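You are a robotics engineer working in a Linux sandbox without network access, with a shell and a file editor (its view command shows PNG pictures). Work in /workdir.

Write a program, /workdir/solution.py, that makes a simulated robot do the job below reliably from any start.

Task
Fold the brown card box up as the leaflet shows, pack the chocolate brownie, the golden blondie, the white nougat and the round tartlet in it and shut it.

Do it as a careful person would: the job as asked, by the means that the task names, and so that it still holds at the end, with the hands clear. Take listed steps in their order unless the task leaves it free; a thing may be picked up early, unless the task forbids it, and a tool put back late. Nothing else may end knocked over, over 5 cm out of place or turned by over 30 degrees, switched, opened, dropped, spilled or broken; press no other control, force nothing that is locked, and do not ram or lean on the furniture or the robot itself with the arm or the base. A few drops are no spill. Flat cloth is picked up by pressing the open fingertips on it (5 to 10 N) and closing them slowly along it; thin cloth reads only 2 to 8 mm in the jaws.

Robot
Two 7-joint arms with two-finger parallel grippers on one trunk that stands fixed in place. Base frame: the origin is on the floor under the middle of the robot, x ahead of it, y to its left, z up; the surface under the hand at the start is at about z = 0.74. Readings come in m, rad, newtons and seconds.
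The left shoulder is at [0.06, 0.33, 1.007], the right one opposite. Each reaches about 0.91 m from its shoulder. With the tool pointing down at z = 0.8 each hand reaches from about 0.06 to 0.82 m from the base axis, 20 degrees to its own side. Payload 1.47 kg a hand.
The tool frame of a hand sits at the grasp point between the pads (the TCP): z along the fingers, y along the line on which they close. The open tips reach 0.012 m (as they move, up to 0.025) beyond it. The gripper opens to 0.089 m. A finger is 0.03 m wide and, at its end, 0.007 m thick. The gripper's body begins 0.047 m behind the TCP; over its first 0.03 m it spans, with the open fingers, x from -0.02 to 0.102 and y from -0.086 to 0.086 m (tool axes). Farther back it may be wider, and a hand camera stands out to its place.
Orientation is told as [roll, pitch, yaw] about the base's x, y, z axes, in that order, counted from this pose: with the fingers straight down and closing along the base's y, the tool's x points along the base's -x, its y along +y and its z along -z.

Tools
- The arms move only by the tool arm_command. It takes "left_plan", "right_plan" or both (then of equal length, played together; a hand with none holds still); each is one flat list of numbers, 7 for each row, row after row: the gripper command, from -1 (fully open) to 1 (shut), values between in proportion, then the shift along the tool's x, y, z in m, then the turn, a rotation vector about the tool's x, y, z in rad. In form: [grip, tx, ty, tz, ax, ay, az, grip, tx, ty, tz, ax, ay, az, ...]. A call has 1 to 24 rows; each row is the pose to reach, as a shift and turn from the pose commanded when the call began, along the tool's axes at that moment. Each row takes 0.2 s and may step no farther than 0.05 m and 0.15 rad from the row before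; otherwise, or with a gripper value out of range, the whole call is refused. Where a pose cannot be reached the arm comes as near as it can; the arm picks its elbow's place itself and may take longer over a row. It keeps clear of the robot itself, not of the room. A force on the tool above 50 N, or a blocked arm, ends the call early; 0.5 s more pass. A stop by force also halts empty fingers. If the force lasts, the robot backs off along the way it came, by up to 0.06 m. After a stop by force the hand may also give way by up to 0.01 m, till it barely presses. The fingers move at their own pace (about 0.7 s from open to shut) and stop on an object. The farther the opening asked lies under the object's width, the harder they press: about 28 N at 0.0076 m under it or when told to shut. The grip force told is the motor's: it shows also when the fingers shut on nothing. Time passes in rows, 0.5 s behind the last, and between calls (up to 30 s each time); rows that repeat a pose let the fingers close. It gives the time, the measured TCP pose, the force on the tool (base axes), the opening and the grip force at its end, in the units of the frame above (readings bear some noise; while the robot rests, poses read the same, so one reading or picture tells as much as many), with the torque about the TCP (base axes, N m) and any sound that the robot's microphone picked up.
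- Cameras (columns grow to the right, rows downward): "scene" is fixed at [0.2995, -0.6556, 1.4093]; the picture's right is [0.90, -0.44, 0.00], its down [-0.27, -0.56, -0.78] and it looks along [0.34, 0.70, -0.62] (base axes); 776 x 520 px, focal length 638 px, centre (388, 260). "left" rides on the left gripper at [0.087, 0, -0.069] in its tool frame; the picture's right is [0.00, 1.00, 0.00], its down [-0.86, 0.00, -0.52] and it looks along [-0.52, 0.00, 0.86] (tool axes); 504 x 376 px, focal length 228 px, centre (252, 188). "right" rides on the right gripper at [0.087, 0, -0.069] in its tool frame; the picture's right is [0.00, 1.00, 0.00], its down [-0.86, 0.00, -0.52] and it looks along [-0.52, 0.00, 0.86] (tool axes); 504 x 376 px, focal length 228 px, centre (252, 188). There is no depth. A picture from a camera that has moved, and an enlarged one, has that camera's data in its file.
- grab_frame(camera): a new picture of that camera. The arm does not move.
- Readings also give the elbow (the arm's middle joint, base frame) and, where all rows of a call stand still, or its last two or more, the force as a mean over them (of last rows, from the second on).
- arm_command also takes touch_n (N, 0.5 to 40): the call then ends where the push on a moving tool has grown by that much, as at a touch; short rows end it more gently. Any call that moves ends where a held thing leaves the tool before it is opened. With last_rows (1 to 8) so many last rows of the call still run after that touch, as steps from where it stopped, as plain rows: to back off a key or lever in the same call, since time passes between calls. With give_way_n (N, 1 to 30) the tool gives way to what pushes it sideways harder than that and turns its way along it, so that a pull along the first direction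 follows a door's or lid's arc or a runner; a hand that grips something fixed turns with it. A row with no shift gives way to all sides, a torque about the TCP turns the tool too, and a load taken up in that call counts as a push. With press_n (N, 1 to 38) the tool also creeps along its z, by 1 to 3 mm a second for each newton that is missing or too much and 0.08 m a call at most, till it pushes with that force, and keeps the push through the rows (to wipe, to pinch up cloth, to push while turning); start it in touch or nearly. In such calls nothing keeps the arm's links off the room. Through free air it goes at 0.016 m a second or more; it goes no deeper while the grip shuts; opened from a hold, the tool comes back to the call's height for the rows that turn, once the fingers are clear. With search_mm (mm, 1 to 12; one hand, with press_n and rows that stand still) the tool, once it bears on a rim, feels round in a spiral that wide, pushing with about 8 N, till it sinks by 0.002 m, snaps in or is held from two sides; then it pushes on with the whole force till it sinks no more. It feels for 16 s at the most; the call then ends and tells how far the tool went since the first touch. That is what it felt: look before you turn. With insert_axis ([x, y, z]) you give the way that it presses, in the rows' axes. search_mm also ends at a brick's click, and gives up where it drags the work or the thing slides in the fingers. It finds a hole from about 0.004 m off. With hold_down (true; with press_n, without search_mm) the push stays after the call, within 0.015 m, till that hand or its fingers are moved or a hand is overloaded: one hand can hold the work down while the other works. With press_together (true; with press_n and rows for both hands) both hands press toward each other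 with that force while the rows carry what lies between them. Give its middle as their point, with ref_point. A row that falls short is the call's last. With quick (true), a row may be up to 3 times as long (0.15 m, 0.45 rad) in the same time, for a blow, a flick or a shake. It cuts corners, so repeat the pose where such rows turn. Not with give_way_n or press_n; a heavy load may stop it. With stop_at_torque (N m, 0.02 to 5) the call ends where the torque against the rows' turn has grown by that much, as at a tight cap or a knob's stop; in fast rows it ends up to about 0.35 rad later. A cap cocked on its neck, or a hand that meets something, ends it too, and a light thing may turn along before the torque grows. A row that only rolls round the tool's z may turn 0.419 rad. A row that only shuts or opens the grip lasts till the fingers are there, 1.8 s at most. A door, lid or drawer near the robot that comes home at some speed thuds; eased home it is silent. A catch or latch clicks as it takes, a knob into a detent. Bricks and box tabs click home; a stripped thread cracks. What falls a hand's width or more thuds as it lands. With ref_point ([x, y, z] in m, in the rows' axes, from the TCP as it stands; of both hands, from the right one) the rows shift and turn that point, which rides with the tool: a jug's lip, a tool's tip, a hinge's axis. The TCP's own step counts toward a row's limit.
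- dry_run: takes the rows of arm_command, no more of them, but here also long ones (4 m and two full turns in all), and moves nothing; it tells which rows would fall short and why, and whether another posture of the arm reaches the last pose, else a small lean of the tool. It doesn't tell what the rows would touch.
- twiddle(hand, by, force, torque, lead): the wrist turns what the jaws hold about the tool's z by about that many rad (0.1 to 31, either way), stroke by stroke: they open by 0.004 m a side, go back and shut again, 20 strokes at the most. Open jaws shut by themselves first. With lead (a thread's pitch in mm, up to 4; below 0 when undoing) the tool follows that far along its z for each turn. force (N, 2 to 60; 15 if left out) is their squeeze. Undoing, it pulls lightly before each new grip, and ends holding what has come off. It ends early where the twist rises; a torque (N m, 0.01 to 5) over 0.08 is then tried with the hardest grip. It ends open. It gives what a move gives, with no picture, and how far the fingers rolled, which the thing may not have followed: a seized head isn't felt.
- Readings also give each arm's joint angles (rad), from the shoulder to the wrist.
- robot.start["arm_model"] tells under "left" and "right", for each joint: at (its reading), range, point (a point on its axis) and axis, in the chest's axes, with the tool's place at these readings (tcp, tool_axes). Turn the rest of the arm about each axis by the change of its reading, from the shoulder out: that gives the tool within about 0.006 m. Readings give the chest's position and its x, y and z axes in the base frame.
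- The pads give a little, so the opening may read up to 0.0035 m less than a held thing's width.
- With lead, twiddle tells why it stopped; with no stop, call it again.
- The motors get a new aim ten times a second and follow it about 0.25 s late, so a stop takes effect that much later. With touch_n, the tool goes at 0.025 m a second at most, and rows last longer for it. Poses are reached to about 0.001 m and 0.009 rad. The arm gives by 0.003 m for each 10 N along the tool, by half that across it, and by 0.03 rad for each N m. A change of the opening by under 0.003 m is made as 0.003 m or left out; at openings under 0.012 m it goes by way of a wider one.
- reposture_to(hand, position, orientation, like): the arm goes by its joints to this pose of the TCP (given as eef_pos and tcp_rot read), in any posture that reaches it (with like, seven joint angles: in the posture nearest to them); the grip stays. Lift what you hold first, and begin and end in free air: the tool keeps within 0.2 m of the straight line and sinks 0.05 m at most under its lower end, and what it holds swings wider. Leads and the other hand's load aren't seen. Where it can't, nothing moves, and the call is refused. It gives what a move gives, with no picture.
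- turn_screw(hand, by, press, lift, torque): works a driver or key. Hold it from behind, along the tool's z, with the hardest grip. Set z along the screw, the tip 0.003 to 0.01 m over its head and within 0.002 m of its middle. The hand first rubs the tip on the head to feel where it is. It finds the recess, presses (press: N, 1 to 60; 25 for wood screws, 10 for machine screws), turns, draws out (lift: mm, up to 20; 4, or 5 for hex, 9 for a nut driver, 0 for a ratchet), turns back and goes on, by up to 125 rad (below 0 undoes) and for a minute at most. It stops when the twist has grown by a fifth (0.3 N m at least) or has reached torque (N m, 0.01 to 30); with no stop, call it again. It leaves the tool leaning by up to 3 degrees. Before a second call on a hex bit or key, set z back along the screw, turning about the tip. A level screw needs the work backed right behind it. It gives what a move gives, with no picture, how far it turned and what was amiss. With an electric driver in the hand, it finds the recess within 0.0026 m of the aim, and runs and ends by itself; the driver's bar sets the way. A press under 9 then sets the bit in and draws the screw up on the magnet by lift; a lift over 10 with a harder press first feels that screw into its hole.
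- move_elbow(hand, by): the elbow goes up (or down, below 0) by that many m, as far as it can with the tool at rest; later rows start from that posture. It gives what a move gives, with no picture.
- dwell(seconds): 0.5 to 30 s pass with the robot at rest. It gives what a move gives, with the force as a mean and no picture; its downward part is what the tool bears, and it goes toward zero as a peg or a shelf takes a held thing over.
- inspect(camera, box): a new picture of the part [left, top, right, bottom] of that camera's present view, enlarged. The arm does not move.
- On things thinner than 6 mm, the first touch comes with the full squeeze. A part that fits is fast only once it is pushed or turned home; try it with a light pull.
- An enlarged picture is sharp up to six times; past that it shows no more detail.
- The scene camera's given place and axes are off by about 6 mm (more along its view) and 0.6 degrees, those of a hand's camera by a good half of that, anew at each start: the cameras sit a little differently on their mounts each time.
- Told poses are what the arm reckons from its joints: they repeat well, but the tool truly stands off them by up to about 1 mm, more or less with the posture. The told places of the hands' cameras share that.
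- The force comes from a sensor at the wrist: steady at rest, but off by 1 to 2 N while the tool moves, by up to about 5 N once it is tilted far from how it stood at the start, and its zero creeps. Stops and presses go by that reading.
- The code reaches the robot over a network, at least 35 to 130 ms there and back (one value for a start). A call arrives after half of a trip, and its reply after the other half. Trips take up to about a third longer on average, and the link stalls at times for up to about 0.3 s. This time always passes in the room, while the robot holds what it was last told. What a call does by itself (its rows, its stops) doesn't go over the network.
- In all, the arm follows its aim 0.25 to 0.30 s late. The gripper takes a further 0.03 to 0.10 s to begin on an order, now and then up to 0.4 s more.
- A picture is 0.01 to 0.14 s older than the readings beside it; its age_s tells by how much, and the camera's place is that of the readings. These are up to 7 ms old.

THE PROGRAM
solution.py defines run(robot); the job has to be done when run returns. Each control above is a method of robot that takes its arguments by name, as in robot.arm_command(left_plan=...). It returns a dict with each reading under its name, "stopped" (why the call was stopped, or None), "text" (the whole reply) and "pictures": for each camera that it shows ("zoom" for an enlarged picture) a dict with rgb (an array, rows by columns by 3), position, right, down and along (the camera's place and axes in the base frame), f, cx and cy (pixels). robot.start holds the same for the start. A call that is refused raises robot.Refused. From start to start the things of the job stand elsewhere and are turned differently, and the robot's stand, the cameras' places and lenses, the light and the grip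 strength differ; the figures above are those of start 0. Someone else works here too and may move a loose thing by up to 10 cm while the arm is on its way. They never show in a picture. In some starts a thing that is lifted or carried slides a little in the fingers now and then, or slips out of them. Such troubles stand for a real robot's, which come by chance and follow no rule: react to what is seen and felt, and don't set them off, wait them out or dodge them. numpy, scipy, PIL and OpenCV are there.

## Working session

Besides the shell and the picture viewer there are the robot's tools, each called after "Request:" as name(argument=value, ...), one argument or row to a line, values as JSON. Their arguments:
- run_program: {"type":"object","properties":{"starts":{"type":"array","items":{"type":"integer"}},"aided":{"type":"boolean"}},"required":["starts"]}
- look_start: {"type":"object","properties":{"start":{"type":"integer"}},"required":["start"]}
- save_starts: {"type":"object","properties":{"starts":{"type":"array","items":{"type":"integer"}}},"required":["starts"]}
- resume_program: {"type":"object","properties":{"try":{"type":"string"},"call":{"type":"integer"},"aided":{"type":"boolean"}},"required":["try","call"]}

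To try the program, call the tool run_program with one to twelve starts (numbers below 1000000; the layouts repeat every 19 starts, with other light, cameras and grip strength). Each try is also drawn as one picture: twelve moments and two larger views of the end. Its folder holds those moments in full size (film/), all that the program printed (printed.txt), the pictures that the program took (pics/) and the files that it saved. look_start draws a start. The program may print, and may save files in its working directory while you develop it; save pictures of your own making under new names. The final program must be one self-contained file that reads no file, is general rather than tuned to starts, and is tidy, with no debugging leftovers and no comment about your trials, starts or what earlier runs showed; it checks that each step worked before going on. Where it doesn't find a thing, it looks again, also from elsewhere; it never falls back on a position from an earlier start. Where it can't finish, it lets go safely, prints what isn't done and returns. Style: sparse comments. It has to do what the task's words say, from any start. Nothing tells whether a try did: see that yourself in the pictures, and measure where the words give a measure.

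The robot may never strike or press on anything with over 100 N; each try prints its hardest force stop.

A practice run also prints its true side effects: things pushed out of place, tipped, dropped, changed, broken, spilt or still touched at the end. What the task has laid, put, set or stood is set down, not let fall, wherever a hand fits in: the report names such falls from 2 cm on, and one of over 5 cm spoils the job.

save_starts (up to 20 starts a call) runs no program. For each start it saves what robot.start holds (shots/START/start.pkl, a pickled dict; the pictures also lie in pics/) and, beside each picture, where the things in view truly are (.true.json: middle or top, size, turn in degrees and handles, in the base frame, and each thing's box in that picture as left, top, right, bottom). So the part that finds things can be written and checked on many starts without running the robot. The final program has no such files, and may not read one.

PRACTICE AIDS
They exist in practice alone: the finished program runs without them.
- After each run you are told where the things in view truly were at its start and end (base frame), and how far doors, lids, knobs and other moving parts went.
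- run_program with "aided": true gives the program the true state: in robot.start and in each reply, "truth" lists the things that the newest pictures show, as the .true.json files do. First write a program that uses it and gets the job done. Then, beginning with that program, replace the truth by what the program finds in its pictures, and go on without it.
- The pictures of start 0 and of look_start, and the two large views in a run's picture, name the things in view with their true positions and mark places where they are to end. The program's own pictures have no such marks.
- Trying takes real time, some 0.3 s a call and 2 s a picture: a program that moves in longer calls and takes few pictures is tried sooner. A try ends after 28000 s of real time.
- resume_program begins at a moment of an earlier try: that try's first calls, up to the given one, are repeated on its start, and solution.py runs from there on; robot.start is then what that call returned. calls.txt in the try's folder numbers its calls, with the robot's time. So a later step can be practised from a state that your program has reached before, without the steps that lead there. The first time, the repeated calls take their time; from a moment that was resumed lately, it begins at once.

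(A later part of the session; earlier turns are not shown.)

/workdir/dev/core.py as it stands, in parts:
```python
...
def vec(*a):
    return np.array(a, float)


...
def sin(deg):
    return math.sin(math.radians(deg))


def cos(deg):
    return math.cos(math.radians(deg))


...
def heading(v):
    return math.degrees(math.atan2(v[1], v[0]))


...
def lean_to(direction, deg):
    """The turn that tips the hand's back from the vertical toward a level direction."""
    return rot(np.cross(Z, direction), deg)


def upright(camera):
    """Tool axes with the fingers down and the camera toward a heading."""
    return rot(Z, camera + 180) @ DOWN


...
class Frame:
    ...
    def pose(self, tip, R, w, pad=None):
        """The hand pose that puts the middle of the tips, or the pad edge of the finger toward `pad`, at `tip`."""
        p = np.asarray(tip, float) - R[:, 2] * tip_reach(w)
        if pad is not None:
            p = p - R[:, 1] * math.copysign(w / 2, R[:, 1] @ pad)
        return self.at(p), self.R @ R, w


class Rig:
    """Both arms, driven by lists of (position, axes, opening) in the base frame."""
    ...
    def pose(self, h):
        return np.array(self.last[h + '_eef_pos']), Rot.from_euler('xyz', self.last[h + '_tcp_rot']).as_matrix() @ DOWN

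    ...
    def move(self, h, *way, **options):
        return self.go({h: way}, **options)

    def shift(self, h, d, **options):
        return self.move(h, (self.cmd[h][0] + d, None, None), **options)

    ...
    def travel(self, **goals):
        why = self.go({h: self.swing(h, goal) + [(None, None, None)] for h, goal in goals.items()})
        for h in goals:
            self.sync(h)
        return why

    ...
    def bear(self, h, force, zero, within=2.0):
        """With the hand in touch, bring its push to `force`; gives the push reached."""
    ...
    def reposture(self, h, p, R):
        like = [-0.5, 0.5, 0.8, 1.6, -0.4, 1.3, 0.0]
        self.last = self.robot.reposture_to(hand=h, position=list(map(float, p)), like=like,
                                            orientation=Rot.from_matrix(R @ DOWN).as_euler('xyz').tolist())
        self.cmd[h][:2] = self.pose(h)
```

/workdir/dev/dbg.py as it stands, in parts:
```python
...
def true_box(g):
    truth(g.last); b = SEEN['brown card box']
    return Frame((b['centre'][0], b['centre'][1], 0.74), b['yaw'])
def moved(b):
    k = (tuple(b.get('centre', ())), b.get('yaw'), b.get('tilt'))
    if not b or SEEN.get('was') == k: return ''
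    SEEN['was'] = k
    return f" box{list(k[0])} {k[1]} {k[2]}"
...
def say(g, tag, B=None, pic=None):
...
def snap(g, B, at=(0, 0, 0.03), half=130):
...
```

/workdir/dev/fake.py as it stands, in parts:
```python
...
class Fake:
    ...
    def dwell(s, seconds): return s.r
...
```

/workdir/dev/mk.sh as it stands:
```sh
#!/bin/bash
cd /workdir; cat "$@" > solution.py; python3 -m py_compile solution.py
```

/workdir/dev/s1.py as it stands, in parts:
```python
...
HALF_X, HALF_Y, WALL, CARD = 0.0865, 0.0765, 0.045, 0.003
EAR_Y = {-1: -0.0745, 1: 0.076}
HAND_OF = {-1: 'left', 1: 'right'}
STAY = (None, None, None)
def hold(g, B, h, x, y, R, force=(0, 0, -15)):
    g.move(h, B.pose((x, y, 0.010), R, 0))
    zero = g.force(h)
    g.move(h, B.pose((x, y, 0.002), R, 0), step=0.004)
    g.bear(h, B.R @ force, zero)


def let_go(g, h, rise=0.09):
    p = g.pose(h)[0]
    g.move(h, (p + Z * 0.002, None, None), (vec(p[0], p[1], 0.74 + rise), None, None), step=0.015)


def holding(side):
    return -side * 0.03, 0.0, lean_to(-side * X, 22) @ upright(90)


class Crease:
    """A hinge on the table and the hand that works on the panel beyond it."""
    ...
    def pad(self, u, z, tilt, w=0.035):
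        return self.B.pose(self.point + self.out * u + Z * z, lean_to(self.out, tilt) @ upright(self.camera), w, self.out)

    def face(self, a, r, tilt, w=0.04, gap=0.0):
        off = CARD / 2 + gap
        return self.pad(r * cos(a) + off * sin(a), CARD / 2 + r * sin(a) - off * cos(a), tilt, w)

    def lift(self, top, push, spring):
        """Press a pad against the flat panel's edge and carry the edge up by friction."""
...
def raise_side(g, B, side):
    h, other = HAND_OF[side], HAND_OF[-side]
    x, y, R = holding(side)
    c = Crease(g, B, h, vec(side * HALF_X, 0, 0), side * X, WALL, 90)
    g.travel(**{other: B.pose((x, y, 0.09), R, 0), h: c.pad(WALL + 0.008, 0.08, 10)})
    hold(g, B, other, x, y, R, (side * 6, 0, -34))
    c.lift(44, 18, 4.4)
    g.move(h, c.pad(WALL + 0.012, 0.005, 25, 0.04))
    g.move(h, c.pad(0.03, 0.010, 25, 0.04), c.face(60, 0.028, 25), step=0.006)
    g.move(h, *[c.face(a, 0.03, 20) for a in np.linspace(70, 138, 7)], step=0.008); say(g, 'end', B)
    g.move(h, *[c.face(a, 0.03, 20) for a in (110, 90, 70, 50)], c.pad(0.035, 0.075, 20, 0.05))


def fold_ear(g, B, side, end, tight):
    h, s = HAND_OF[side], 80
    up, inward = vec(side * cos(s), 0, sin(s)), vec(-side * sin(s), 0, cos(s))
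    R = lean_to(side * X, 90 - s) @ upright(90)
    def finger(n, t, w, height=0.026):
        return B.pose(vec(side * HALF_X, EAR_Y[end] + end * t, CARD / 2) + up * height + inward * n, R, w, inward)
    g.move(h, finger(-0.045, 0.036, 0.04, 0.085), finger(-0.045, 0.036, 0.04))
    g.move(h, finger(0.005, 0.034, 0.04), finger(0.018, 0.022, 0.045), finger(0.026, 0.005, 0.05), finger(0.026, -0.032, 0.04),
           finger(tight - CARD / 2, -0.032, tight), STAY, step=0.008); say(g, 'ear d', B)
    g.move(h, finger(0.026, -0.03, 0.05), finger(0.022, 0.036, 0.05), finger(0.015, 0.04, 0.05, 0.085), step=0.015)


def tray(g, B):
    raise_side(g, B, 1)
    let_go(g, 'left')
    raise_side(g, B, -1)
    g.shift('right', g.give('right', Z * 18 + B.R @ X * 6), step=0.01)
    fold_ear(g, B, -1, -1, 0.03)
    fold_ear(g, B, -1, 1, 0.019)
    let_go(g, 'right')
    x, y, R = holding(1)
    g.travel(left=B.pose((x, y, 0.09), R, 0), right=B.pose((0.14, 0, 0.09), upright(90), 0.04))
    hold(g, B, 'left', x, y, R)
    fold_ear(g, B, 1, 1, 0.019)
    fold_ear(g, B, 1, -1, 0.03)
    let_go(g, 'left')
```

Request:
run_program(
  starts=[0],
  aided=true,
)

```text
start 0: the program ran to its end; ended at 83 s after 36 calls; force stops 1, the hardest at 54 N; side effects: bake box is still touched; picture: runs/024_start0/film.png
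truly, at the start (base frame, m): brown card box middle [0.552, -0.172, 0.741], turned -98.0 degrees; chocolate brownie middle [0.665, 0.176, 0.76], turned 151.0 degrees; brown card box inside top [0.553, -0.172, 0.743], turned -98.0 degrees; golden blondie middle [0.589, 0.224, 0.76], turned 141.0 degrees; white nougat middle [0.617, 0.1, 0.76], turned 144.0 degrees; round tartlet middle [0.541, 0.148, 0.76], turned 147.0 degrees; square board middle [0.603, 0.162, 0.745], turned 147.0 degrees; brown card box inner wall middle [0.403, -0.151, 0.741], turned to 0.0 degrees (shut 90.0, open 0.0); brown card box wall top middle [0.428, -0.154, 0.741], turned to -0.0 degrees (shut 90.0, open 0.0); brown card box left front ear middle [0.466, -0.05, 0.741], turned to -0.0 degrees (shut 90.0, open 0.0); brown card box front wall middle [0.453, -0.158, 0.741], turned to -0.0 degrees (shut 90.0, open 0.0); brown card box right front ear middle [0.436, -0.266, 0.741], turned to -0.0 degrees (shut 90.0, open 0.0); brown card box left side middle [0.567, -0.063, 0.741], turned to 0.0 degrees (shut 90.0, open 0.0); brown card box right side middle [0.537, -0.28, 0.741], turned to 0.0 degrees (shut 90.0, open 0.0); brown card box left back ear middle [0.664, -0.077, 0.741], turned to 0.0 degrees (shut 90.0, open 0.0); brown card box back wall middle [0.65, -0.185, 0.741], turned to -0.0 degrees (shut 90.0, open 0.0)
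truly, at the end (base frame, m): brown card box middle [0.557, -0.158, 0.741], turned -99.0 degrees; chocolate brownie middle [0.665, 0.176, 0.76], turned 151.0 degrees; brown card box inside top [0.559, -0.158, 0.743], turned -99.0 degrees; golden blondie middle [0.589, 0.224, 0.76], turned 141.0 degrees; white nougat middle [0.617, 0.1, 0.76], turned 144.0 degrees; round tartlet middle [0.541, 0.148, 0.76], turned 147.0 degrees; brown card box left side middle [0.574, -0.05, 0.742], turned to 0.2 degrees (shut 90.0, open 0.0); brown card box front wall middle [0.459, -0.142, 0.742], turned to 0.0 degrees (shut 90.0, open 0.0); brown card box back wall middle [0.655, -0.173, 0.741], turned to 0.0 degrees (shut 90.0, open 0.0); brown card box left front ear middle [0.474, -0.034, 0.742], turned to 0.1 degrees (shut 90.0, open 0.0); brown card box left back ear middle [0.672, -0.066, 0.742], turned to 0.0 degrees (shut 90.0, open 0.0); brown card box right side middle [0.543, -0.248, 0.764], turned to 78.9 degrees (shut 90.0, open 0.0); brown card box wall top middle [0.434, -0.138, 0.742], turned to 0.0 degrees (shut 90.0, open 0.0); brown card box inner wall middle [0.408, -0.135, 0.742], turned to 0.0 degrees (shut 90.0, open 0.0); brown card box right front ear middle [0.442, -0.235, 0.763], turned to -6.9 degrees (shut 90.0, open 0.0); brown card box right back ear middle [0.64, -0.266, 0.763], turned to -6.8 degrees (shut 90.0, open 0.0)
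truly, parts that move: brown card box inner wall turns from 90 (shut) to 0 (open) degrees: 0 at the start, 0 to 0 on the way, 0 at the end; brown card box wall top turns from 90 (shut) to 0 (open) degrees: -0 at the start, -0 to -0 on the way, 0 at the end; brown card box left front ear turns from 90 (shut) to 0 (open) degrees: -0 at the start, -0 to 0.1 on the way, 0.1 at the end; brown card box front wall turns from 90 (shut) to 0 (open) degrees: -0 at the start, -0 to 0.1 on the way, 0 at the end; brown card box right front ear turns from 90 (shut) to 0 (open) degrees: -0 at the start, -21.4 to -0 on the way, -6.9 at the end; brown card box left side turns from 90 (shut) to 0 (open) degrees: 0 at the start, 0 to 0.2 on the way, 0.2 at the end; brown card box right side turns from 90 (shut) to 0 (open) degrees: 0 at the start, 0 to 144.4 on the way, 78.9 at the end; brown card box left back ear turns from 90 (shut) to 0 (open) degrees: 0 at the start, 0 to 0 on the way, 0 at the end
lift: rs=43 box[0.553, -0.172, 0.741] -98.0 0 |r F[16 -1  8] e[12  2  4] w37 
110: rs=101 |r F[5 0 1] e[3 0 2] w41 
free: rs=35 |r F[18 -7 12] e[13  0  4] w0 
   MOVED in go 20 ['right'] [0.557, -0.158, 0.742] -99.0
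   STOP: stopped in row 7 (right hand): the force on the tool passed its limit at 54 N (the readings are from
120: rs=73 box[0.557, -0.158, 0.742] -99.0 0 |l F[-2 -1  4] e[-1 13 30] w0 |r F[2 0 0] e[0 0 0] w0 stopped in row 7 (right hand): the force on the to
130: rs=106 box[0.557, -0.157, 0.741] -99.0 0 |l F[-2 -1  4] e[-1 13 30] w0 |r F[3 1 5] e[0 1 3] w0 
140: rs=116 |l F[-1 -1  4] e[-1 13 30] w0 |r F[2 1 5] e[0 1 4] w0 
150: rs=125 |l F[-1  0  4] e[-1 13 30] w0 |r F[3 0 4] e[0 1 3] w0 
160: rs=135 |l F[-1  0  3] e[-1 13 30] w0 |r F[3 0 6] e[1 1 4] w0 
170: rbe=-9 rfe=-9 rs=140 |l F[-1  0  3] e[-1 13 30] w0 |r F[ 5 -4 12] e[1 1 7] w0 
178: rbe=-21 rfe=-21 rs=144 |l F[-1  1  3] e[ 0 13 30] w0 |r F[ 5 -6 18] e[ 1  2 10] w0 
free: rbe=-7 rfe=-7 rs=79 box[0.557, -0.158, 0.741] -99.0 0 |l F[-1  0  4] e[ 0 13 29] w0 
dwell: rbe=-7 rfe=-7 rs=79 |l F[0 0 4] e[ 0 13 29] w0 
dwell: rbe=-7 rfe=-7 rs=79 |l F[0 0 4] e[ 0 13 29] w0 
dwell: rbe=-7 rfe=-7 rs=79 |l F[0 0 4] e[ 0 13 29] w0
```

```bash
cd /workdir && cat > dev/r2.py <<'EOF'


def run(robot):
    g = Rig(robot)
    B = true_box(g)
    for h, y in (('left', 0.25), ('right', -0.3)):
        g.reposture(h, (0.45, y, 0.98), upright(0))
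    side = 1
    h, other = HAND_OF[side], HAND_OF[-side]
    x, y, R = holding(side)
    x = -0.045
    c = Crease(g, B, h, vec(side * HALF_X, 0, 0), side * X, WALL, 90)
    g.travel(**{other: B.pose((x, y, 0.09), R, 0), h: c.pad(WALL + 0.008, 0.08, 10)})
    hold(g, B, other, x, y, R, (side * 6, 0, -30))
    c.lift(44, 18, 4.4)
    g.move(h, c.pad(WALL + 0.012, 0.005, 25, 0.04))
    g.move(h, c.pad(0.03, 0.010, 25, 0.04), c.face(60, 0.028, 25), step=0.006)
    def cycle(top, wait):
        g.move(h, *[c.face(a, 0.03, 20) for a in np.linspace(70, top, 7)], step=0.008); say(g, 'top', B)
        if wait: g.last = robot.dwell(seconds=wait); say(g, 'held %d' % wait, B)
        g.move(h, *[c.face(a, 0.03, 20) for a in (110, 90, 70, 50)]); say(g, 'free', B)
    cycle(130, 0); cycle(130, 0); cycle(130, 0); cycle(130, 5); cycle(130, 30)
    cycle(145, 0); cycle(152, 0); cycle(158, 0)
EOF
dev/mk.sh dev/core.py dev/dbg.py dev/s1.py dev/r2.py
```

```text
(no output)
```

Request:
run_program(
  starts=[0],
  aided=true,
)

```text
start 0: the program ran to its end; ended at 96 s after 36 calls; force stops 0; side effects: bake box is still touched; picture: runs/025_start0/film.png
truly, at the start (base frame, m): brown card box middle [0.552, -0.172, 0.741], turned -98.0 degrees; chocolate brownie middle [0.665, 0.176, 0.76], turned 151.0 degrees; brown card box inside top [0.553, -0.172, 0.743], turned -98.0 degrees; golden blondie middle [0.589, 0.224, 0.76], turned 141.0 degrees; white nougat middle [0.617, 0.1, 0.76], turned 144.0 degrees; round tartlet middle [0.541, 0.148, 0.76], turned 147.0 degrees; square board middle [0.603, 0.162, 0.745], turned 147.0 degrees; brown card box inner wall middle [0.403, -0.151, 0.741], turned to 0.0 degrees (shut 90.0, open 0.0);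 brown card box wall top middle [0.428, -0.154, 0.741], turned to -0.0 degrees (shut 90.0, open 0.0); brown card box left front ear middle [0.466, -0.05, 0.741], turned to -0.0 degrees (shut 90.0, open 0.0); brown card box front wall middle [0.453, -0.158, 0.741], turned to -0.0 degrees (shut 90.0, open 0.0); brown card box right front ear middle [0.436, -0.266, 0.741], turned to -0.0 degrees (shut 90.0, open 0.0); brown card box left side middle [0.567, -0.063, 0.741], turned to 0.0 degrees (shut 90.0, open 0.0); brown card box right side middle [0.537, -0.28, 0.741], turned to 0.0 degrees (shut 90.0, open 0.0); brown card box left back ear middle [0.664, -0.077, 0.741], turned to 0.0 degrees (shut 90.0, open 0.0); brown card box back wall middle [0.65, -0.185, 0.741], turned to -0.0 degrees (shut 90.0, open 0.0)
truly, at the end (base frame, m): brown card box middle [0.553, -0.173, 0.741], turned -98.0 degrees; chocolate brownie middle [0.665, 0.176, 0.76], turned 151.0 degrees; brown card box inside top [0.554, -0.173, 0.743], turned -98.0 degrees; golden blondie middle [0.589, 0.224, 0.76], turned 141.0 degrees; white nougat middle [0.617, 0.1, 0.76], turned 144.0 degrees; round tartlet middle [0.541, 0.148, 0.76], turned 147.0 degrees; brown card box right side middle [0.54, -0.262, 0.764], turned to 79.7 degrees (shut 90.0, open 0.0); brown card box left side middle [0.568, -0.065, 0.741], turned to 0.0 degrees (shut 90.0, open 0.0); brown card box right back ear middle [0.638, -0.276, 0.764], turned to 0.2 degrees (shut 90.0, open 0.0); brown card box right front ear middle [0.439, -0.248, 0.764], turned to 0.2 degrees (shut 90.0, open 0.0); brown card box left back ear middle [0.665, -0.078, 0.742], turned to 0.0 degrees (shut 90.0, open 0.0); brown card box back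 wall middle [0.651, -0.186, 0.741], turned to 0.0 degrees (shut 90.0, open 0.0); brown card box front wall middle [0.454, -0.159, 0.742], turned to 0.0 degrees (shut 90.0, open 0.0); brown card box left front ear middle [0.467, -0.051, 0.742], turned to -0.0 degrees (shut 90.0, open 0.0); brown card box wall top middle [0.429, -0.156, 0.742], turned to -0.0 degrees (shut 90.0, open 0.0); brown card box inner wall middle [0.403, -0.152, 0.742], turned to -0.0 degrees (shut 90.0, open 0.0)
truly, parts that move: brown card box inner wall turns from 90 (shut) to 0 (open) degrees: 0 at the start, 0 to 0 on the way, -0 at the end; brown card box wall top turns from 90 (shut) to 0 (open) degrees: -0 at the start, -0 to -0 on the way, -0 at the end; brown card box left front ear turns from 90 (shut) to 0 (open) degrees: -0 at the start, -0 to -0 on the way, -0 at the end; brown card box front wall turns from 90 (shut) to 0 (open) degrees: -0 at the start, -0 to -0 on the way, 0 at the end; brown card box right front ear turns from 90 (shut) to 0 (open) degrees: -0 at the start, -10.1 to 0.2 on the way, 0.2 at the end; brown card box left side turns from 90 (shut) to 0 (open) degrees: 0 at the start, 0 to 0 on the way, 0 at the end; brown card box right side turns from 90 (shut) to 0 (open) degrees: 0 at the start, 0 to 140.4 on the way, 79.7 at the end; brown card box left back ear turns from 90 (shut) to 0 (open) degrees: 0 at the start, 0 to 0 on the way, 0 at the end
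lift: rs=43 box[0.552, -0.172, 0.741] -98.0 0 |r F[16 -1  9] e[11  2  4] w38 
top: rs=122 |r F[ 4 -1  3] e[2 0 2] w39 
free: rs=61 
top: rs=124 |r F[ 4 -2  2] e[1 0 1] w39 
free: rs=64 
top: rs=124 |r F[ 4 -2  2] e[2 0 2] w39 
free: rs=66 
top: rs=125 |r F[ 4 -1  2] e[1 0 1] w39 
held 5: rs=125 |r F[ 4 -1  2] e[1 0 1] w39 
free: rs=73 
top: rs=126 |r F[ 4 -1  1] e[0 0 1] w39 
held 30: rs=127 box[0.553, -0.173, 0.741] -98.0 0 |r F[ 4 -1  1] e[1 0 1] w39 
free: rs=75 
top: rbe=-2 rfe=-2 rs=136 |r F[ 6 -4  5] e[2 0 3] w39 
free: rs=77 
top: rbe=-7 rfe=-7 rs=139 |r F[ 8 -4  9] e[3 0 5] w40 
free: rs=78 
top: rbe=-10 rfe=-10 rs=140 |r F[ 9 -6 12] e[5 0 6] w40 
free: rs=80
```

```bash
cd /workdir
cat dev/fake.py
```

```text
"""kinematic stand-in: python3 dev/fake.py start [x y yaw] -> runs solution.run, reports reach + hand clearance"""
import sys, pickle, json, importlib.util, inspect, numpy as np
from scipy.spatial.transform import Rotation as Rot
from scipy.spatial import cKDTree
DOWN = np.diag([-1.0, 1.0, -1.0])
def tip(w): return float(np.interp(w, [0, 0.02, 0.04, 0.05, 0.06, 0.075, 0.0888], [0.0245, 0.0252, 0.0245, 0.0232, 0.0215, 0.0178, 0.0130]))
def boxpts(x0, x1, y0, y1, z0, z1, d=0.006):
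    g = [np.linspace(a, b, max(2, int(abs(b - a) / d) + 1)) for a, b in ((x0, x1), (y0, y1), (z0, z1))]
    P = np.stack(np.meshgrid(*g, indexing='ij'), -1); m = np.ones(P.shape[:3], bool); m[1:-1, 1:-1, 1:-1] = False
    return P[m]
def cyl(r, z0, z1):
    a = np.linspace(0, 2 * np.pi, 36, endpoint=False)
    return np.array([(r * np.cos(t), r * np.sin(t), z) for t in a for z in np.arange(z0, z1, 0.008)])
FIX = np.vstack([boxpts(-.022, .022, -.051, .051, -.1, -.047), boxpts(-.056, -.032, -.025, .025, -.12, -.08), boxpts(.075, .108, -.022, .022, -.1, -.06),
                 boxpts(.03, .08, -.012, .012, -.15, -.09), cyl(.046, -.29, -.085)])
def hand(w):
    t = tip(w); out = [FIX]
    for s in (-1, 1):
        out.append(boxpts(-.016, .016, s * w / 2, s * (w / 2 + .006), t - .039, t, .004))
        for u in np.linspace(0, 1, 10): out.append(boxpts(-.016 + .006 * u, .016 - .006 * u, s * (w / 2 + .005 + .033 * u), s * (w / 2 + .006 + .033 * u), t - .046 * u - .001, t - .046 * u))
        out.append(boxpts(-.016, .016, s * w / 2, s * (w / 2 + .041), t - .07, t - .046))
    return np.vstack(out)
class Arm:
    def __init__(s, m, chest):
        s.at = np.array(m['at']); s.rng = np.array(m['range']); s.pt = np.array(m['point']) + chest; s.ax = np.array(m['axis']); s.ax /= np.linalg.norm(s.ax, axis=1)[:, None]
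        s.tcp = np.array(m['tcp']) + chest; s.R = Rot.from_matrix(np.array(m['tool_axes']).T).as_matrix(); s.q = s.at.copy()
    def fk(s, q):
        R, t = np.eye(3), np.zeros(3); P, A = [], []
        for i in range(7):
            P.append(R @ s.pt[i] + t); A.append(R @ s.ax[i])
            Ri = Rot.from_rotvec(s.ax[i] * (q[i] - s.at[i])).as_matrix()
            t = t + R @ (s.pt[i] - Ri @ s.pt[i]); R = R @ Ri
        return R @ s.tcp + t, R @ s.R, np.array(P), np.array(A)
    def ik(s, p, R, n=40):
        q = s.q.copy(); mid = s.rng.mean(1); half = (s.rng[:, 1] - s.rng[:, 0]) / 2
        for it in range(n):
            p1, R1, P, A = s.fk(q)
            e = np.r_[p - p1, 0.3 * Rot.from_matrix(R @ R1.T).as_rotvec()]
            if it > 3 and np.linalg.norm(e) < 2e-4: break
            J = np.vstack([np.cross(A, p1 - P).T, 0.3 * A.T])
            Ji = J.T @ np.linalg.inv(J @ J.T + 1e-4 * np.eye(6))
            u = (q - mid) / half
            dq = Ji @ e + (np.eye(7) - Ji @ J) @ (-0.6 * u ** 5) * (it < 20)
            q = np.clip(q + dq * min(1, 0.3 / np.abs(dq).max()), s.rng[:, 0], s.rng[:, 1])
        s.q = q
        return np.linalg.norm(e)
    def links(s):
        P = s.fk(s.q)[2]
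        return np.vstack([np.linspace(P[3], P[4], 14), np.linspace(P[4], P[6], 5)])
class Fake:
    class Refused(Exception): pass
    def __init__(s, start, box=None):
        s.start = pickle.load(open(f'/workdir/shots/{start}/start.pkl', 'rb'))
        s.truth = json.load(open(f'/workdir/shots/{start}/pics/000_scene.true.json'))['things']
        if box:
            for t in s.truth:
                if t['name'] == 'brown card box': t['centre'] = [box[0], box[1], 0.741]; t['yaw'] = box[2]
        s.start['truth'] = s.truth; s.r = dict(s.start); s.rows = 0; s.calls = 0
        s.arm = {h: Arm(s.start['arm_model'][h], np.array(s.start['chest position'])) for h in ('left', 'right')}
        s.cmd = {h: [np.array(s.r[h + '_eef_pos']), Rot.from_euler('xyz', s.r[h + '_tcp_rot']).as_matrix() @ DOWN, 0.0888] for h in s.arm}
    def arm_command(s, left_plan=None, right_plan=None, **kw):
        plans = {h: np.reshape(p, (-1, 7)) for h, p in (('left', left_plan), ('right', right_plan)) if p}
        base = {h: list(s.cmd[h]) for h in plans}; worst = {}; gap = 9; arm = 9; low = 9; lim = {}
        n = len(next(iter(plans.values()))); s.rows += n + 2.5; s.calls += 1
        for k in range(n):
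            for h, P in plans.items():
                p, R, _ = base[h]; s.cmd[h] = [p + R @ P[k, 1:4], R @ Rot.from_rotvec(P[k, 4:]).as_matrix(), (1 - P[k, 0]) / 2 * 0.0888]
                a = s.arm[h]; worst[h] = max(worst.get(h, 0), a.ik(*s.cmd[h][:2]))
                for j in np.nonzero(np.minimum(a.q - a.rng[:, 0], a.rng[:, 1] - a.q) < 0.1)[0]: lim[h[0] + str(j + 1)] = 1
            if k % 2 == 0 or k == n - 1:
                C = {h: hand(c[2]) @ c[1].T + c[0] for h, c in s.cmd.items()}
                if np.linalg.norm(s.cmd['left'][0] - s.cmd['right'][0]) < 0.45:
                    gap = min(gap, cKDTree(C['left']).query(C['right'], distance_upper_bound=0.03)[0].min())
                    L = {h: a.links() for h, a in s.arm.items()}
                    arm = min(arm, cKDTree(L['left']).query(L['right'])[0].min() - 0.1, cKDTree(L['left']).query(C['right'][::5])[0].min() - 0.05, cKDTree(L['right']).query(C['left'][::5])[0].min() - 0.05)
                low = min(low, min(C[h][:len(FIX), 2].min() for h in plans) - 0.74)
        msg = [f'REACH {h} {e*1000:.0f}mm' for h, e in worst.items() if e > 0.001] + [f'GAP {gap*1000:.0f}'] * bool(gap < 0.015) + [f'ARM {arm*1000:.0f}'] * bool(arm < 0.01) + [f'LOW {low*1000:.0f}'] * bool(low < 0.02) + [f'LIM {list(lim)}'] * bool(lim)
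        if msg:
            st = [f'{f.function}:{f.lineno}' for f in inspect.stack() if f.filename.endswith('solution.py') and f.function not in ('go', 'move', 'shift', 'go_checked', 'travel')]
            print('   !!', '<'.join(st[:3]), *msg)
        s.r = dict(s.r, stopped=None, clock=s.rows * 0.2)
        for h, (p, R, w) in s.cmd.items():
            s.r[h + '_eef_pos'] = p; s.r[h + '_tcp_rot'] = Rot.from_matrix(R @ DOWN).as_euler('xyz'); s.r[h + '_grip_width'] = w; s.r[h + '_joint angles'] = s.arm[h].q
        return s.r
    def reposture_to(s, hand, position, orientation, like):
        a = s.arm[hand]; a.q = np.array(like, float); s.cmd[hand][:2] = np.array(position), Rot.from_euler('xyz', orientation).as_matrix() @ DOWN
        a.ik(*s.cmd[hand][:2], n=200); s.rows += 20
        return s.arm_command(**{hand + '_plan': [1 - 2 * s.cmd[hand][2] / 0.0888, 0, 0, 0, 0, 0, 0]})
    def grab_frame(s, camera): return s.r
    def inspect(s, camera, box): return s.r
    def dwell(s, seconds): return s.r
if __name__ == '__main__':
    spec = importlib.util.spec_from_file_location('solution', '/workdir/solution.py'); m = importlib.util.module_from_spec(spec); spec.loader.exec_module(m)
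    m.say = lambda *a, **k: None; m.Rig.bear = lambda self, h, force, *a, **k: force
    r = Fake(int(sys.argv[1]), [float(x) for x in sys.argv[2:5]] or None); m.run(r); print('time', round(r.rows * 0.2), 'calls', r.calls)
```

```bash
cd /workdir && python3 - <<'EOF'
import re
s=open('dev/s1.py').read()
s=s.replace("""    g.bear(h, B.R @ force, zero)


def let_go""","""    g.bear(h, B.R @ force, zero)
    locate(g, B)


def crease_in(g):
    \"\"\"Card keeps more of a fold that is held for a while.\"\"\"
    g.last = g.robot.dwell(seconds=6)


def let_go""")
s=s.replace("return -side * 0.03, 0.0, lean_to","return -side * 0.038, 0.0, lean_to")
s=s.replace("""np.linspace(70, 138, 7)], step=0.008); say(g, 'end', B)
""","""np.linspace(70, 152, 8)], step=0.008); say(g, 'end', B)
    crease_in(g)
""")
s=s.replace("hold(g, B, other, x, y, R, (side * 6, 0, -34))","hold(g, B, other, x, y, R, (side * 6, 0, -32))")
s=s.replace("""STAY, step=0.008); say(g, 'ear d', B)
""","""STAY, step=0.008); say(g, 'ear d', B)
    crease_in(g)
""")
s=s.replace("""    R = lean_to(side * X, 90 - s) @ upright(90)
""","""    R = lean_to(side * X, 90 - s) @ lean_to(-Y, 10 if end > 0 else 0) @ upright(90)
""")
s=s.replace("c.lift(44, 18, 4.4)","c.lift(44, 18, 4.4)")
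open('dev/s1.py','w').write(s)
d=open('dev/dbg.py').read()
d=d.replace("def moved(b):","""def locate(g, B):
    T = true_box(g); B.o, B.yaw, B.R = T.o, T.yaw, T.R
def moved(b):""")
open('dev/dbg.py','w').write(d)
EOF
cat > dev/s2.py <<'EOF'


FLAP = 0.0965


def front_finger(B, y, z, tilt, w):
    """The pad edge of the finger nearer the lid, at a place measured from the front crease."""
    return B.pose((0, y - HALF_Y, z), lean_to(-Y, tilt) @ upright(0), w, Y)


def raise_front(g, B):
    h = 'left'
    c = Crease(g, B, h, vec(0, -HALF_Y, 0), -Y, FLAP, 0)
    R = lean_to(X + Y * 0.5, 20) @ upright(90)
    g.travel(right=B.pose((0.02, 0.035, 0.09), R, 0), left=c.pad(FLAP + 0.008, 0.08, 10))
    hold(g, B, 'right', 0.02, 0.035, R, (0, -3, -28))
    c.lift(40, 8, 2.4)
    g.move(h, c.pad(FLAP + 0.025, 0.05, 20, 0), front_finger(B, -FLAP - 0.015, 0.008, 35, 0)); say(g, 'under', B)
    r = FLAP - 0.014
    g.move(h, *[front_finger(B, -r * cos(a) - 0.007, r * sin(a), 35, 0) for a in range(8, 90, 9)], step=0.012); say(g, 'up', B)


def roll_front(g, B):
    h, r = 'left', 0.036
    def over(a, tilt, w):
        return front_finger(B, r * sin(a) - 0.008 * cos(a) ** 2, WALL + 0.003 + r * cos(a), tilt, w)
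    for a in (15, 30, 45, 60, 75, 90):
        g.move(h, over(a, 33, 0.046), step=0.008); say(g, a, B)
    snap(g, B, (0, -0.06, 0.04), 100)
    for y, z in ((0.035, 0.040), (0.033, 0.033), (0.029, 0.026), (0.022, 0.02), (0.014, 0.016), (0.007, 0.014)):
        out = min(0.024, z + 0.0)
        d = vec(y + 0.002, z - out)
        g.move(h, front_finger(B, y, z, heading(d), np.linalg.norm(d)), STAY, step=0.006); say(g, y, B)
    snap(g, B, (0, -0.06, 0.04), 100)
    g.move(h, (None, None, 0.035), STAY, STAY)
    g.shift(h, Z * 0.1); say(g, 'free', B)
    snap(g, B, (0, -0.06, 0.04), 100)
EOF
cat > dev/r1.py <<'EOF'


def run(robot):
    g = Rig(robot)
    B = true_box(g)
    for h, y in (('left', 0.25), ('right', -0.3)):
        g.reposture(h, (0.45, y, 0.98), upright(0))
    tray(g, B)
    say(g, 'tray', B)
    raise_front(g, B)
    roll_front(g, B)
EOF
dev/mk.sh dev/core.py dev/dbg.py dev/s1.py dev/s2.py dev/r1.py; python3 dev/fake.py 0
```

```text
   !! raise_front:379<run:411 GAP 1
   !! roll_front:397<run:412 GAP 14
time 119 calls 69
```

```bash
cd /workdir && sed -n '379p;397p' solution.py
```

```text
    g.travel(right=B.pose((0.02, 0.035, 0.09), R, 0), left=c.pad(FLAP + 0.008, 0.08, 10))
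        g.move(h, front_finger(B, y, z, heading(d), np.linalg.norm(d)), STAY, step=0.006); say(g, y, B)
```

```bash
cd /workdir && python3 - <<'EOF'
s=open('dev/s1.py').read()
s=s.replace("""    fold_ear(g, B, 1, 1, 0.019)
    fold_ear(g, B, 1, -1, 0.03)
""","""    fold_ear(g, B, 1, -1, 0.03)
    fold_ear(g, B, 1, 1, 0.019)
""")
open('dev/s1.py','w').write(s)
EOF
dev/mk.sh dev/core.py dev/dbg.py dev/s1.py dev/s2.py dev/r1.py; python3 dev/fake.py 0
```

```text
   !! raise_front:379<run:411 GAP 1
   !! roll_front:397<run:412 GAP 14
time 119 calls 69
```

```bash
cd /workdir && python3 - <<'EOF'
s=open('dev/s2.py').read()
s=s.replace("""    g.travel(right=B.pose((0.02, 0.035, 0.09), R, 0), left=c.pad(FLAP + 0.008, 0.08, 10))
""","""    g.travel(left=c.pad(FLAP + 0.008, 0.08, 10))
    g.travel(right=B.pose((0.02, 0.04, 0.09), R, 0))
""").replace("hold(g, B, 'right', 0.02, 0.035,","hold(g, B, 'right', 0.02, 0.04,")
open('dev/s2.py','w').write(s)
EOF
dev/mk.sh dev/core.py dev/dbg.py dev/s1.py dev/s2.py dev/r1.py; python3 dev/fake.py 0
```

```text
time 121 calls 70
```

Request:
run_program(
  starts=[0],
  aided=true,
)

```text
start 0: the program ran to its end; ended at 195 s after 100 calls; force stops 0; side effects: bake box is still touched; picture: runs/026_start0/film.png
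truly, at the start (base frame, m): brown card box middle [0.552, -0.172, 0.741], turned -98.0 degrees; chocolate brownie middle [0.665, 0.176, 0.76], turned 151.0 degrees; brown card box inside top [0.553, -0.172, 0.743], turned -98.0 degrees; golden blondie middle [0.589, 0.224, 0.76], turned 141.0 degrees; white nougat middle [0.617, 0.1, 0.76], turned 144.0 degrees; round tartlet middle [0.541, 0.148, 0.76], turned 147.0 degrees; square board middle [0.603, 0.162, 0.745], turned 147.0 degrees; brown card box inner wall middle [0.403, -0.151, 0.741], turned to 0.0 degrees (shut 90.0, open 0.0); brown card box wall top middle [0.428, -0.154, 0.741], turned to -0.0 degrees (shut 90.0, open 0.0); brown card box left front ear middle [0.466, -0.05, 0.741], turned to -0.0 degrees (shut 90.0, open 0.0); brown card box front wall middle [0.453, -0.158, 0.741], turned to -0.0 degrees (shut 90.0, open 0.0); brown card box right front ear middle [0.436, -0.266, 0.741], turned to -0.0 degrees (shut 90.0, open 0.0); brown card box left side middle [0.567, -0.063, 0.741], turned to 0.0 degrees (shut 90.0, open 0.0); brown card box right side middle [0.537, -0.28, 0.741], turned to 0.0 degrees (shut 90.0, open 0.0); brown card box left back ear middle [0.664, -0.077, 0.741], turned to 0.0 degrees (shut 90.0, open 0.0); brown card box back wall middle [0.65, -0.185, 0.741], turned to -0.0 degrees (shut 90.0, open 0.0)
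truly, at the end (base frame, m): brown card box middle [0.551, -0.171, 0.741], turned -96.0 degrees; chocolate brownie middle [0.665, 0.176, 0.76], turned 151.0 degrees; brown card box inside top [0.553, -0.171, 0.743], turned -96.0 degrees; golden blondie middle [0.589, 0.224, 0.76], turned 141.0 degrees; white nougat middle [0.617, 0.1, 0.76], turned 144.0 degrees; round tartlet middle [0.541, 0.148, 0.76], turned 147.0 degrees; brown card box back wall middle [0.65, -0.181, 0.741], turned to 0.0 degrees (shut 90.0, open 0.0); brown card box right side middle [0.541, -0.263, 0.763], turned to 75.3 degrees (shut 90.0, open 0.0); brown card box right back ear middle [0.639, -0.272, 0.763], turned to 1.5 degrees (shut 90.0, open 0.0); brown card box left back ear middle [0.63, -0.106, 0.773], turned to 93.7 degrees (shut 90.0, open 0.0); brown card box left side middle [0.561, -0.075, 0.762], turned to 65.1 degrees (shut 90.0, open 0.0); brown card box front wall middle [0.452, -0.161, 0.742], turned to 0.9 degrees (shut 90.0, open 0.0); brown card box wall top middle [0.426, -0.158, 0.742], turned to 0.2 degrees (shut 90.0, open 0.0); brown card box right front ear middle [0.44, -0.25, 0.764], turned to 4.5 degrees (shut 90.0, open 0.0); brown card box left front ear middle [0.46, -0.066, 0.763], turned to 2.9 degrees (shut 90.0, open 0.0); brown card box inner wall middle [0.401, -0.155, 0.743], turned to 0.1 degrees (shut 90.0, open 0.0)
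truly, parts that move: brown card box inner wall turns from 90 (shut) to 0 (open) degrees: 0 at the start, 0 to 1.1 on the way, 0.1 at the end; brown card box wall top turns from 90 (shut) to 0 (open) degrees: -0 at the start, -0.2 to 0.5 on the way, 0.2 at the end; brown card box left front ear turns from 90 (shut) to 0 (open) degrees: -0 at the start, -9 to 2.9 on the way, 2.9 at the end; brown card box front wall turns from 90 (shut) to 0 (open) degrees: -0 at the start, -0.5 to 0.9 on the way, 0.9 at the end; brown card box right front ear turns from 90 (shut) to 0 (open) degrees: -0 at the start, -12.2 to 5.5 on the way, 4.5 at the end; brown card box left side turns from 90 (shut) to 0 (open) degrees: 0 at the start, 0 to 138.8 on the way, 65.1 at the end; brown card box right side turns from 90 (shut) to 0 (open) degrees: 0 at the start, 0 to 140.2 on the way, 75.3 at the end; brown card box left back ear turns from 90 (shut) to 0 (open) degrees: 0 at the start, -9 to 158.7 on the way, 93.7 at the end
lift: rs=42 box[0.553, -0.172, 0.741] -98.0 0 |r F[15  0  7] e[10  2  3] w38 
end: rbe=-5 rfe=-5 rs=138 box[0.553, -0.173, 0.741] -98.0 0 |r F[ 8 -4  9] e[ 4 -1  5] w40 
lift: ls=42 rs=85 box[0.552, -0.173, 0.741] -98.0 0 |l F[-16  -2   9] e[-13   5   3] w38 
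end: lbe=-4 lfe=-4 ls=137 rs=86 |l F[-7 -3  8] e[-3  2  4] w40 
ear d: ls=122 rs=82 box[0.552, -0.172, 0.742] -98.0 0 |l F[-2  0  0] e[0 0 0] w30 |r F[ 3  2 15] e[ 2  6 10] w0 
   MOVED in go 41 ['left'] [0.549, -0.171, 0.742] -97.0
ear d: lbe=159 lfe=3 ls=82 rs=81 box[0.549, -0.171, 0.742] -97.0 0 |r F[ 4  0 16] e[ 2  5 10] w0 
ear d: lbe=94 lfe=3 ls=65 rfe=6 rs=110 box[0.552, -0.171, 0.742] -96.0 0 |l F[-2  1 15] e[ 0  7 12] w0 |r F[3 0 2] e[0 0 0] w31 
ear d: lbe=94 lfe=3 ls=64 rfe=4 rs=102 box[0.55, -0.171, 0.741] -96.0 0 |l F[-3  0 16] e[ 0  6 12] w0 |r F[1 3 6] e[-2  4  5] w21 
tray: lbe=94 lfe=3 ls=65 rs=82 box[0.55, -0.171, 0.742] -96.0 0 
lift: lbe=94 lfe=3 ls=65 rfe=4 rs=75 box[0.551, -0.171, 0.741] -96.0 0 
under: lbe=94 lfe=3 ls=65 rfe=4 rs=75 
up: lbe=94 lfe=3 ls=65 rfe=4 rs=75 
15: lbe=94 lfe=3 ls=65 rfe=4 rs=75 
30: lbe=94 lfe=3 ls=65 rfe=4 rs=75 
45: lbe=94 lfe=3 ls=65 rfe=4 rs=75 
60: lbe=94 lfe=3 ls=65 rfe=4 rs=75 
75: lbe=94 lfe=3 ls=65 rfe=4 rs=75 
90: lbe=94 lfe=3 ls=65 rfe=4 rs=75 
0.035: lbe=94 lfe=3 ls=65 rfe=4 rs=75 
0.033: lbe=94 lfe=3 ls=65 rfe=4 rs=75 
0.029: lbe=94 lfe=3 ls=65 rfe=4 rs=75 
0.022: lbe=94 lfe=3 ls=65 rfe=4 rs=75 
0.014: lbe=94 lfe=3 ls=65 rfe=4 rs=75 
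0.007: lbe=94 lfe=3 ls=65 rfe=4 rs=75 
free: lbe=94 lfe=3 ls=65 rfe=4 rs=75
```

```bash
cd /workdir && python3 - <<'EOF'
s=open('dev/s1.py').read()
s=s.replace("return -side * 0.038, 0.0, lean_to(-side * X, 22) @ upright(90)","return -side * 0.035, 0.0, lean_to(-side * X, 20) @ upright(90 + 90 * side)")
a=s.index("def fold_ear"); b=s.index("def tray")
s=s[:a]+'''def fold_ear(g, B, side, end, tight):
    h, s = HAND_OF[side], 85
    up, inward = vec(side * cos(s), 0, sin(s)), vec(-side * sin(s), 0, cos(s))
    back = lean_to(-Y, 10 if end > 0 else 0) @ upright(90)
    hinge = vec(side * HALF_X, EAR_Y[end], CARD / 2)
    def outer(n, t, z=0.009):
        return B.pose(hinge + (-side * n, end * t, z), lean_to(side * X, 10) @ back, 0.04, side * X)
    def inner(n, t, w, height=0.026):
        return B.pose(hinge + end * t * Y + up * height + inward * n, lean_to(side * X, 90 - s) @ back, w, inward)
    clear = 0.068 if end < 0 else 0.058
    g.move(h, outer(-0.022, 0.042, 0.085), outer(-0.022, 0.042), step=0.02)
    g.move(h, outer(0.015, 0.038), outer(0.036, 0.021), STAY, STAY, step=0.008); say(g, 'ear a', B)
    g.move(h, outer(0.015, clear, 0.015), inner(0.022, clear, 0.05), step=0.015); say(g, 'ear b', B)
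    g.move(h, inner(0.026, 0.005, 0.05), inner(0.026, -0.032, 0.04), inner(tight - CARD / 2, -0.032, tight), STAY, step=0.008); say(g, 'ear d', B)
    crease_in(g)
    g.move(h, inner(0.026, -0.03, 0.05), inner(0.022, 0.036, 0.05), inner(0.015, 0.04, 0.05, 0.085), step=0.015)


'''+s[b:]
open('dev/s1.py','w').write(s)
s=open('dev/s2.py').read()
s=s.replace("R = lean_to(X + Y * 0.5, 20) @ upright(90)","R = lean_to(X + Y * 0.5, 20) @ upright(0)").replace("0.02, 0.04,","0.02, 0.02,")
open('dev/s2.py','w').write(s)
EOF
dev/mk.sh dev/core.py dev/dbg.py dev/s1.py dev/s2.py dev/r1.py; python3 dev/fake.py 0
```

```text
   !! roll_front:403<run:418 GAP 12
   !! roll_front:403<run:418 GAP 7
   !! roll_front:403<run:418 GAP 6
   !! roll_front:403<run:418 GAP 4
   !! roll_front:403<run:418 GAP 3
   !! roll_front:403<run:418 GAP 5
   !! roll_front:405<run:418 GAP 5
   !! roll_front:406<run:418 GAP 9 ARM -4
time 149 calls 79
```

```bash
cd /workdir && sed -i 's/lean_to(X + Y \* 0.5, 20) @ upright(0)/lean_to(X + Y * 0.7, 22) @ upright(0)/; s/0.02, 0.02,/0.005, 0.045,/' dev/s2.py && dev/mk.sh dev/core.py dev/dbg.py dev/s1.py dev/s2.py dev/r1.py; python3 dev/fake.py 0
```

```text
   !! roll_front:406<run:418 ARM 7
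time 149 calls 79
```

Request:
run_program(
  starts=[0],
  aided=true,
)

```text
start 0: the program ran to its end; ended at 223 s after 107 calls; force stops 0; side effects: bake box is still touched; picture: runs/027_start0/film.png
truly, at the start (base frame, m): brown card box middle [0.552, -0.172, 0.741], turned -98.0 degrees; chocolate brownie middle [0.665, 0.176, 0.76], turned 151.0 degrees; brown card box inside top [0.553, -0.172, 0.743], turned -98.0 degrees; golden blondie middle [0.589, 0.224, 0.76], turned 141.0 degrees; white nougat middle [0.617, 0.1, 0.76], turned 144.0 degrees; round tartlet middle [0.541, 0.148, 0.76], turned 147.0 degrees; square board middle [0.603, 0.162, 0.745], turned 147.0 degrees; brown card box inner wall middle [0.403, -0.151, 0.741], turned to 0.0 degrees (shut 90.0, open 0.0); brown card box wall top middle [0.428, -0.154, 0.741], turned to -0.0 degrees (shut 90.0, open 0.0); brown card box left front ear middle [0.466, -0.05, 0.741], turned to -0.0 degrees (shut 90.0, open 0.0); brown card box front wall middle [0.453, -0.158, 0.741], turned to -0.0 degrees (shut 90.0, open 0.0); brown card box right front ear middle [0.436, -0.266, 0.741], turned to -0.0 degrees (shut 90.0, open 0.0); brown card box left side middle [0.567, -0.063, 0.741], turned to 0.0 degrees (shut 90.0, open 0.0); brown card box right side middle [0.537, -0.28, 0.741], turned to 0.0 degrees (shut 90.0, open 0.0); brown card box left back ear middle [0.664, -0.077, 0.741], turned to 0.0 degrees (shut 90.0, open 0.0); brown card box back wall middle [0.65, -0.185, 0.741], turned to -0.0 degrees (shut 90.0, open 0.0)
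truly, at the end (base frame, m): brown card box middle [0.551, -0.171, 0.741], turned -98.0 degrees; chocolate brownie middle [0.665, 0.176, 0.76], turned 151.0 degrees; brown card box inside top [0.552, -0.172, 0.743], turned -98.0 degrees; golden blondie middle [0.589, 0.224, 0.76], turned 141.0 degrees; white nougat middle [0.617, 0.1, 0.76], turned 144.0 degrees; round tartlet middle [0.541, 0.148, 0.76], turned 147.0 degrees; brown card box right back ear middle [0.612, -0.248, 0.769], turned to 94.3 degrees (shut 90.0, open 0.0); brown card box back wall middle [0.649, -0.185, 0.742], turned to 0.0 degrees (shut 90.0, open 0.0); brown card box left back ear middle [0.63, -0.114, 0.769], turned to 95.8 degrees (shut 90.0, open 0.0); brown card box right side middle [0.538, -0.262, 0.764], turned to 76.3 degrees (shut 90.0, open 0.0); brown card box left side middle [0.563, -0.08, 0.764], turned to 76.5 degrees (shut 90.0, open 0.0); brown card box left front ear middle [0.486, -0.098, 0.77], turned to 88.4 degrees (shut 90.0, open 0.0); brown card box right front ear middle [0.468, -0.225, 0.77], turned to 87.2 degrees (shut 90.0, open 0.0); brown card box front wall middle [0.452, -0.158, 0.742], turned to 0.1 degrees (shut 90.0, open 0.0); brown card box wall top middle [0.427, -0.154, 0.742], turned to -0.2 degrees (shut 90.0, open 0.0); brown card box lid middle [0.742, -0.198, 0.742], turned to -0.0 degrees (shut 90.0, open 0.0)
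truly, parts that move: brown card box inner wall turns from 90 (shut) to 0 (open) degrees: 0 at the start, 0 to 0 on the way, -0 at the end; brown card box wall top turns from 90 (shut) to 0 (open) degrees: -0 at the start, -0.2 to -0 on the way, -0.2 at the end; brown card box left front ear turns from 90 (shut) to 0 (open) degrees: -0 at the start, -10.2 to 150.4 on the way, 88.4 at the end; brown card box front wall turns from 90 (shut) to 0 (open) degrees: -0 at the start, -0 to 0.1 on the way, 0.1 at the end; brown card box right front ear turns from 90 (shut) to 0 (open) degrees: -0 at the start, -10.5 to 149.7 on the way, 87.2 at the end; brown card box left side turns from 90 (shut) to 0 (open) degrees: 0 at the start, 0 to 139.3 on the way, 76.5 at the end; brown card box right side turns from 90 (shut) to 0 (open) degrees: 0 at the start, 0 to 139.5 on the way, 76.3 at the end; brown card box left back ear turns from 90 (shut) to 0 (open) degrees: 0 at the start, -10.2 to 162.3 on the way, 95.8 at the end
lift: rs=43 box[0.552, -0.172, 0.741] -98.0 0 |r F[16 -2  8] e[10  2  4] w38 
end: rbe=-4 rfe=-4 rs=137 |r F[ 6 -4  9] e[3 0 5] w39 
lift: ls=44 rs=82 |l F[-16  -1  10] e[-13   4   3] w38 
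end: lbe=-4 lfe=-4 ls=137 rs=82 |l F[-5 -3  9] e[-2  1  5] w41 
ear a: lfe=82 ls=82 rs=82 |r F[ 2  3 12] e[ 1  7 10] w0 
ear b: lfe=41 ls=80 rs=82 |r F[ 1  3 12] e[ 1  7 10] w0 
ear d: lfe=150 ls=84 rs=82 |r F[ 2  3 13] e[ 1  7 10] w0 
ear a: lbe=84 lfe=88 ls=92 rs=82 |r F[ 1  3 13] e[ 1  6 10] w0 
ear b: lbe=42 lfe=88 ls=82 rs=82 |r F[ 1  2 12] e[ 1  6 10] w0 
ear d: lbe=162 lfe=88 ls=85 rs=82 |r F[ 1  2 13] e[ 1  6 10] w0 
ear a: lbe=96 lfe=88 ls=76 rfe=80 rs=82 box[0.551, -0.172, 0.741] -98.0 0 |l F[ 0 -1 15] e[ 2  4 13] w0 
ear b: lbe=96 lfe=88 ls=76 rfe=39 rs=79 |l F[ 0 -1 16] e[ 2  4 13] w0 
ear d: lbe=96 lfe=88 ls=76 rfe=150 rs=84 |l F[ 0 -1 15] e[ 2  4 13] w0 
ear a: lbe=96 lfe=88 ls=76 rbe=88 rfe=87 rs=92 |l F[ 0 -1 15] e[ 2  4 13] w0 
ear b: lbe=96 lfe=88 ls=76 rbe=43 rfe=87 rs=82 |l F[ 0 -1 16] e[ 2  4 13] w0 
ear d: lbe=96 lfe=88 ls=76 rbe=160 rfe=87 rs=84 |l F[ 0 -1 15] e[ 2  4 13] w0 |r F[ 2 -1  0] e[ 0 -1 -1] w20 
tray: lbe=96 lfe=88 ls=76 rbe=94 rfe=87 rs=76 box[0.55, -0.172, 0.742] -98.0 0 
lift: lbe=96 lfe=88 ls=76 rbe=94 rfe=87 rs=76 box[0.551, -0.171, 0.741] -98.0 0 
under: lbe=96 lfe=88 ls=76 rbe=94 rfe=87 rs=76 
up: lbe=96 lfe=88 ls=76 rbe=94 rfe=87 rs=76 
15: lbe=96 lfe=88 ls=76 rbe=94 rfe=87 rs=76 
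30: lbe=96 lfe=88 ls=76 rbe=94 rfe=87 rs=76 
45: lbe=96 lfe=88 ls=76 rbe=94 rfe=87 rs=76 |l F[1 0 0] e[-2 -1 -1] w46 
60: lbe=96 lfe=88 ls=76 rbe=94 rfe=87 rs=76 |l F[1 0 0] e[-1 -1 -2] w46 
75: lbe=96 lfe=88 ls=76 rbe=94 rfe=87 rs=76 
90: lbe=96 lfe=88 ls=76 rbe=94 rfe=87 rs=76 
0.035: lbe=96 lfe=88 ls=76 rbe=94 rfe=87 rs=76 
0.033: lbe=96 lfe=88 ls=76 rbe=94 rfe=87 rs=76 
0.029: lbe=96 lfe=88 ls=76 rbe=94 rfe=87 rs=76 
0.022: lbe=96 lfe=88 ls=76 rbe=94 rfe=87 rs=76 |l F[0 0 0] e[-1 -1 -2] w24 
0.014: lbe=96 lfe=88 ls=76 rbe=94 rfe=87 rs=76 |l F[0 0 1] e[-1 -1 -2] w16 
0.007: lbe=96 lfe=88 ls=76 rbe=94 rfe=87 rs=76 
free: lbe=96 lfe=88 ls=76 rbe=94 rfe=87 rs=76
```

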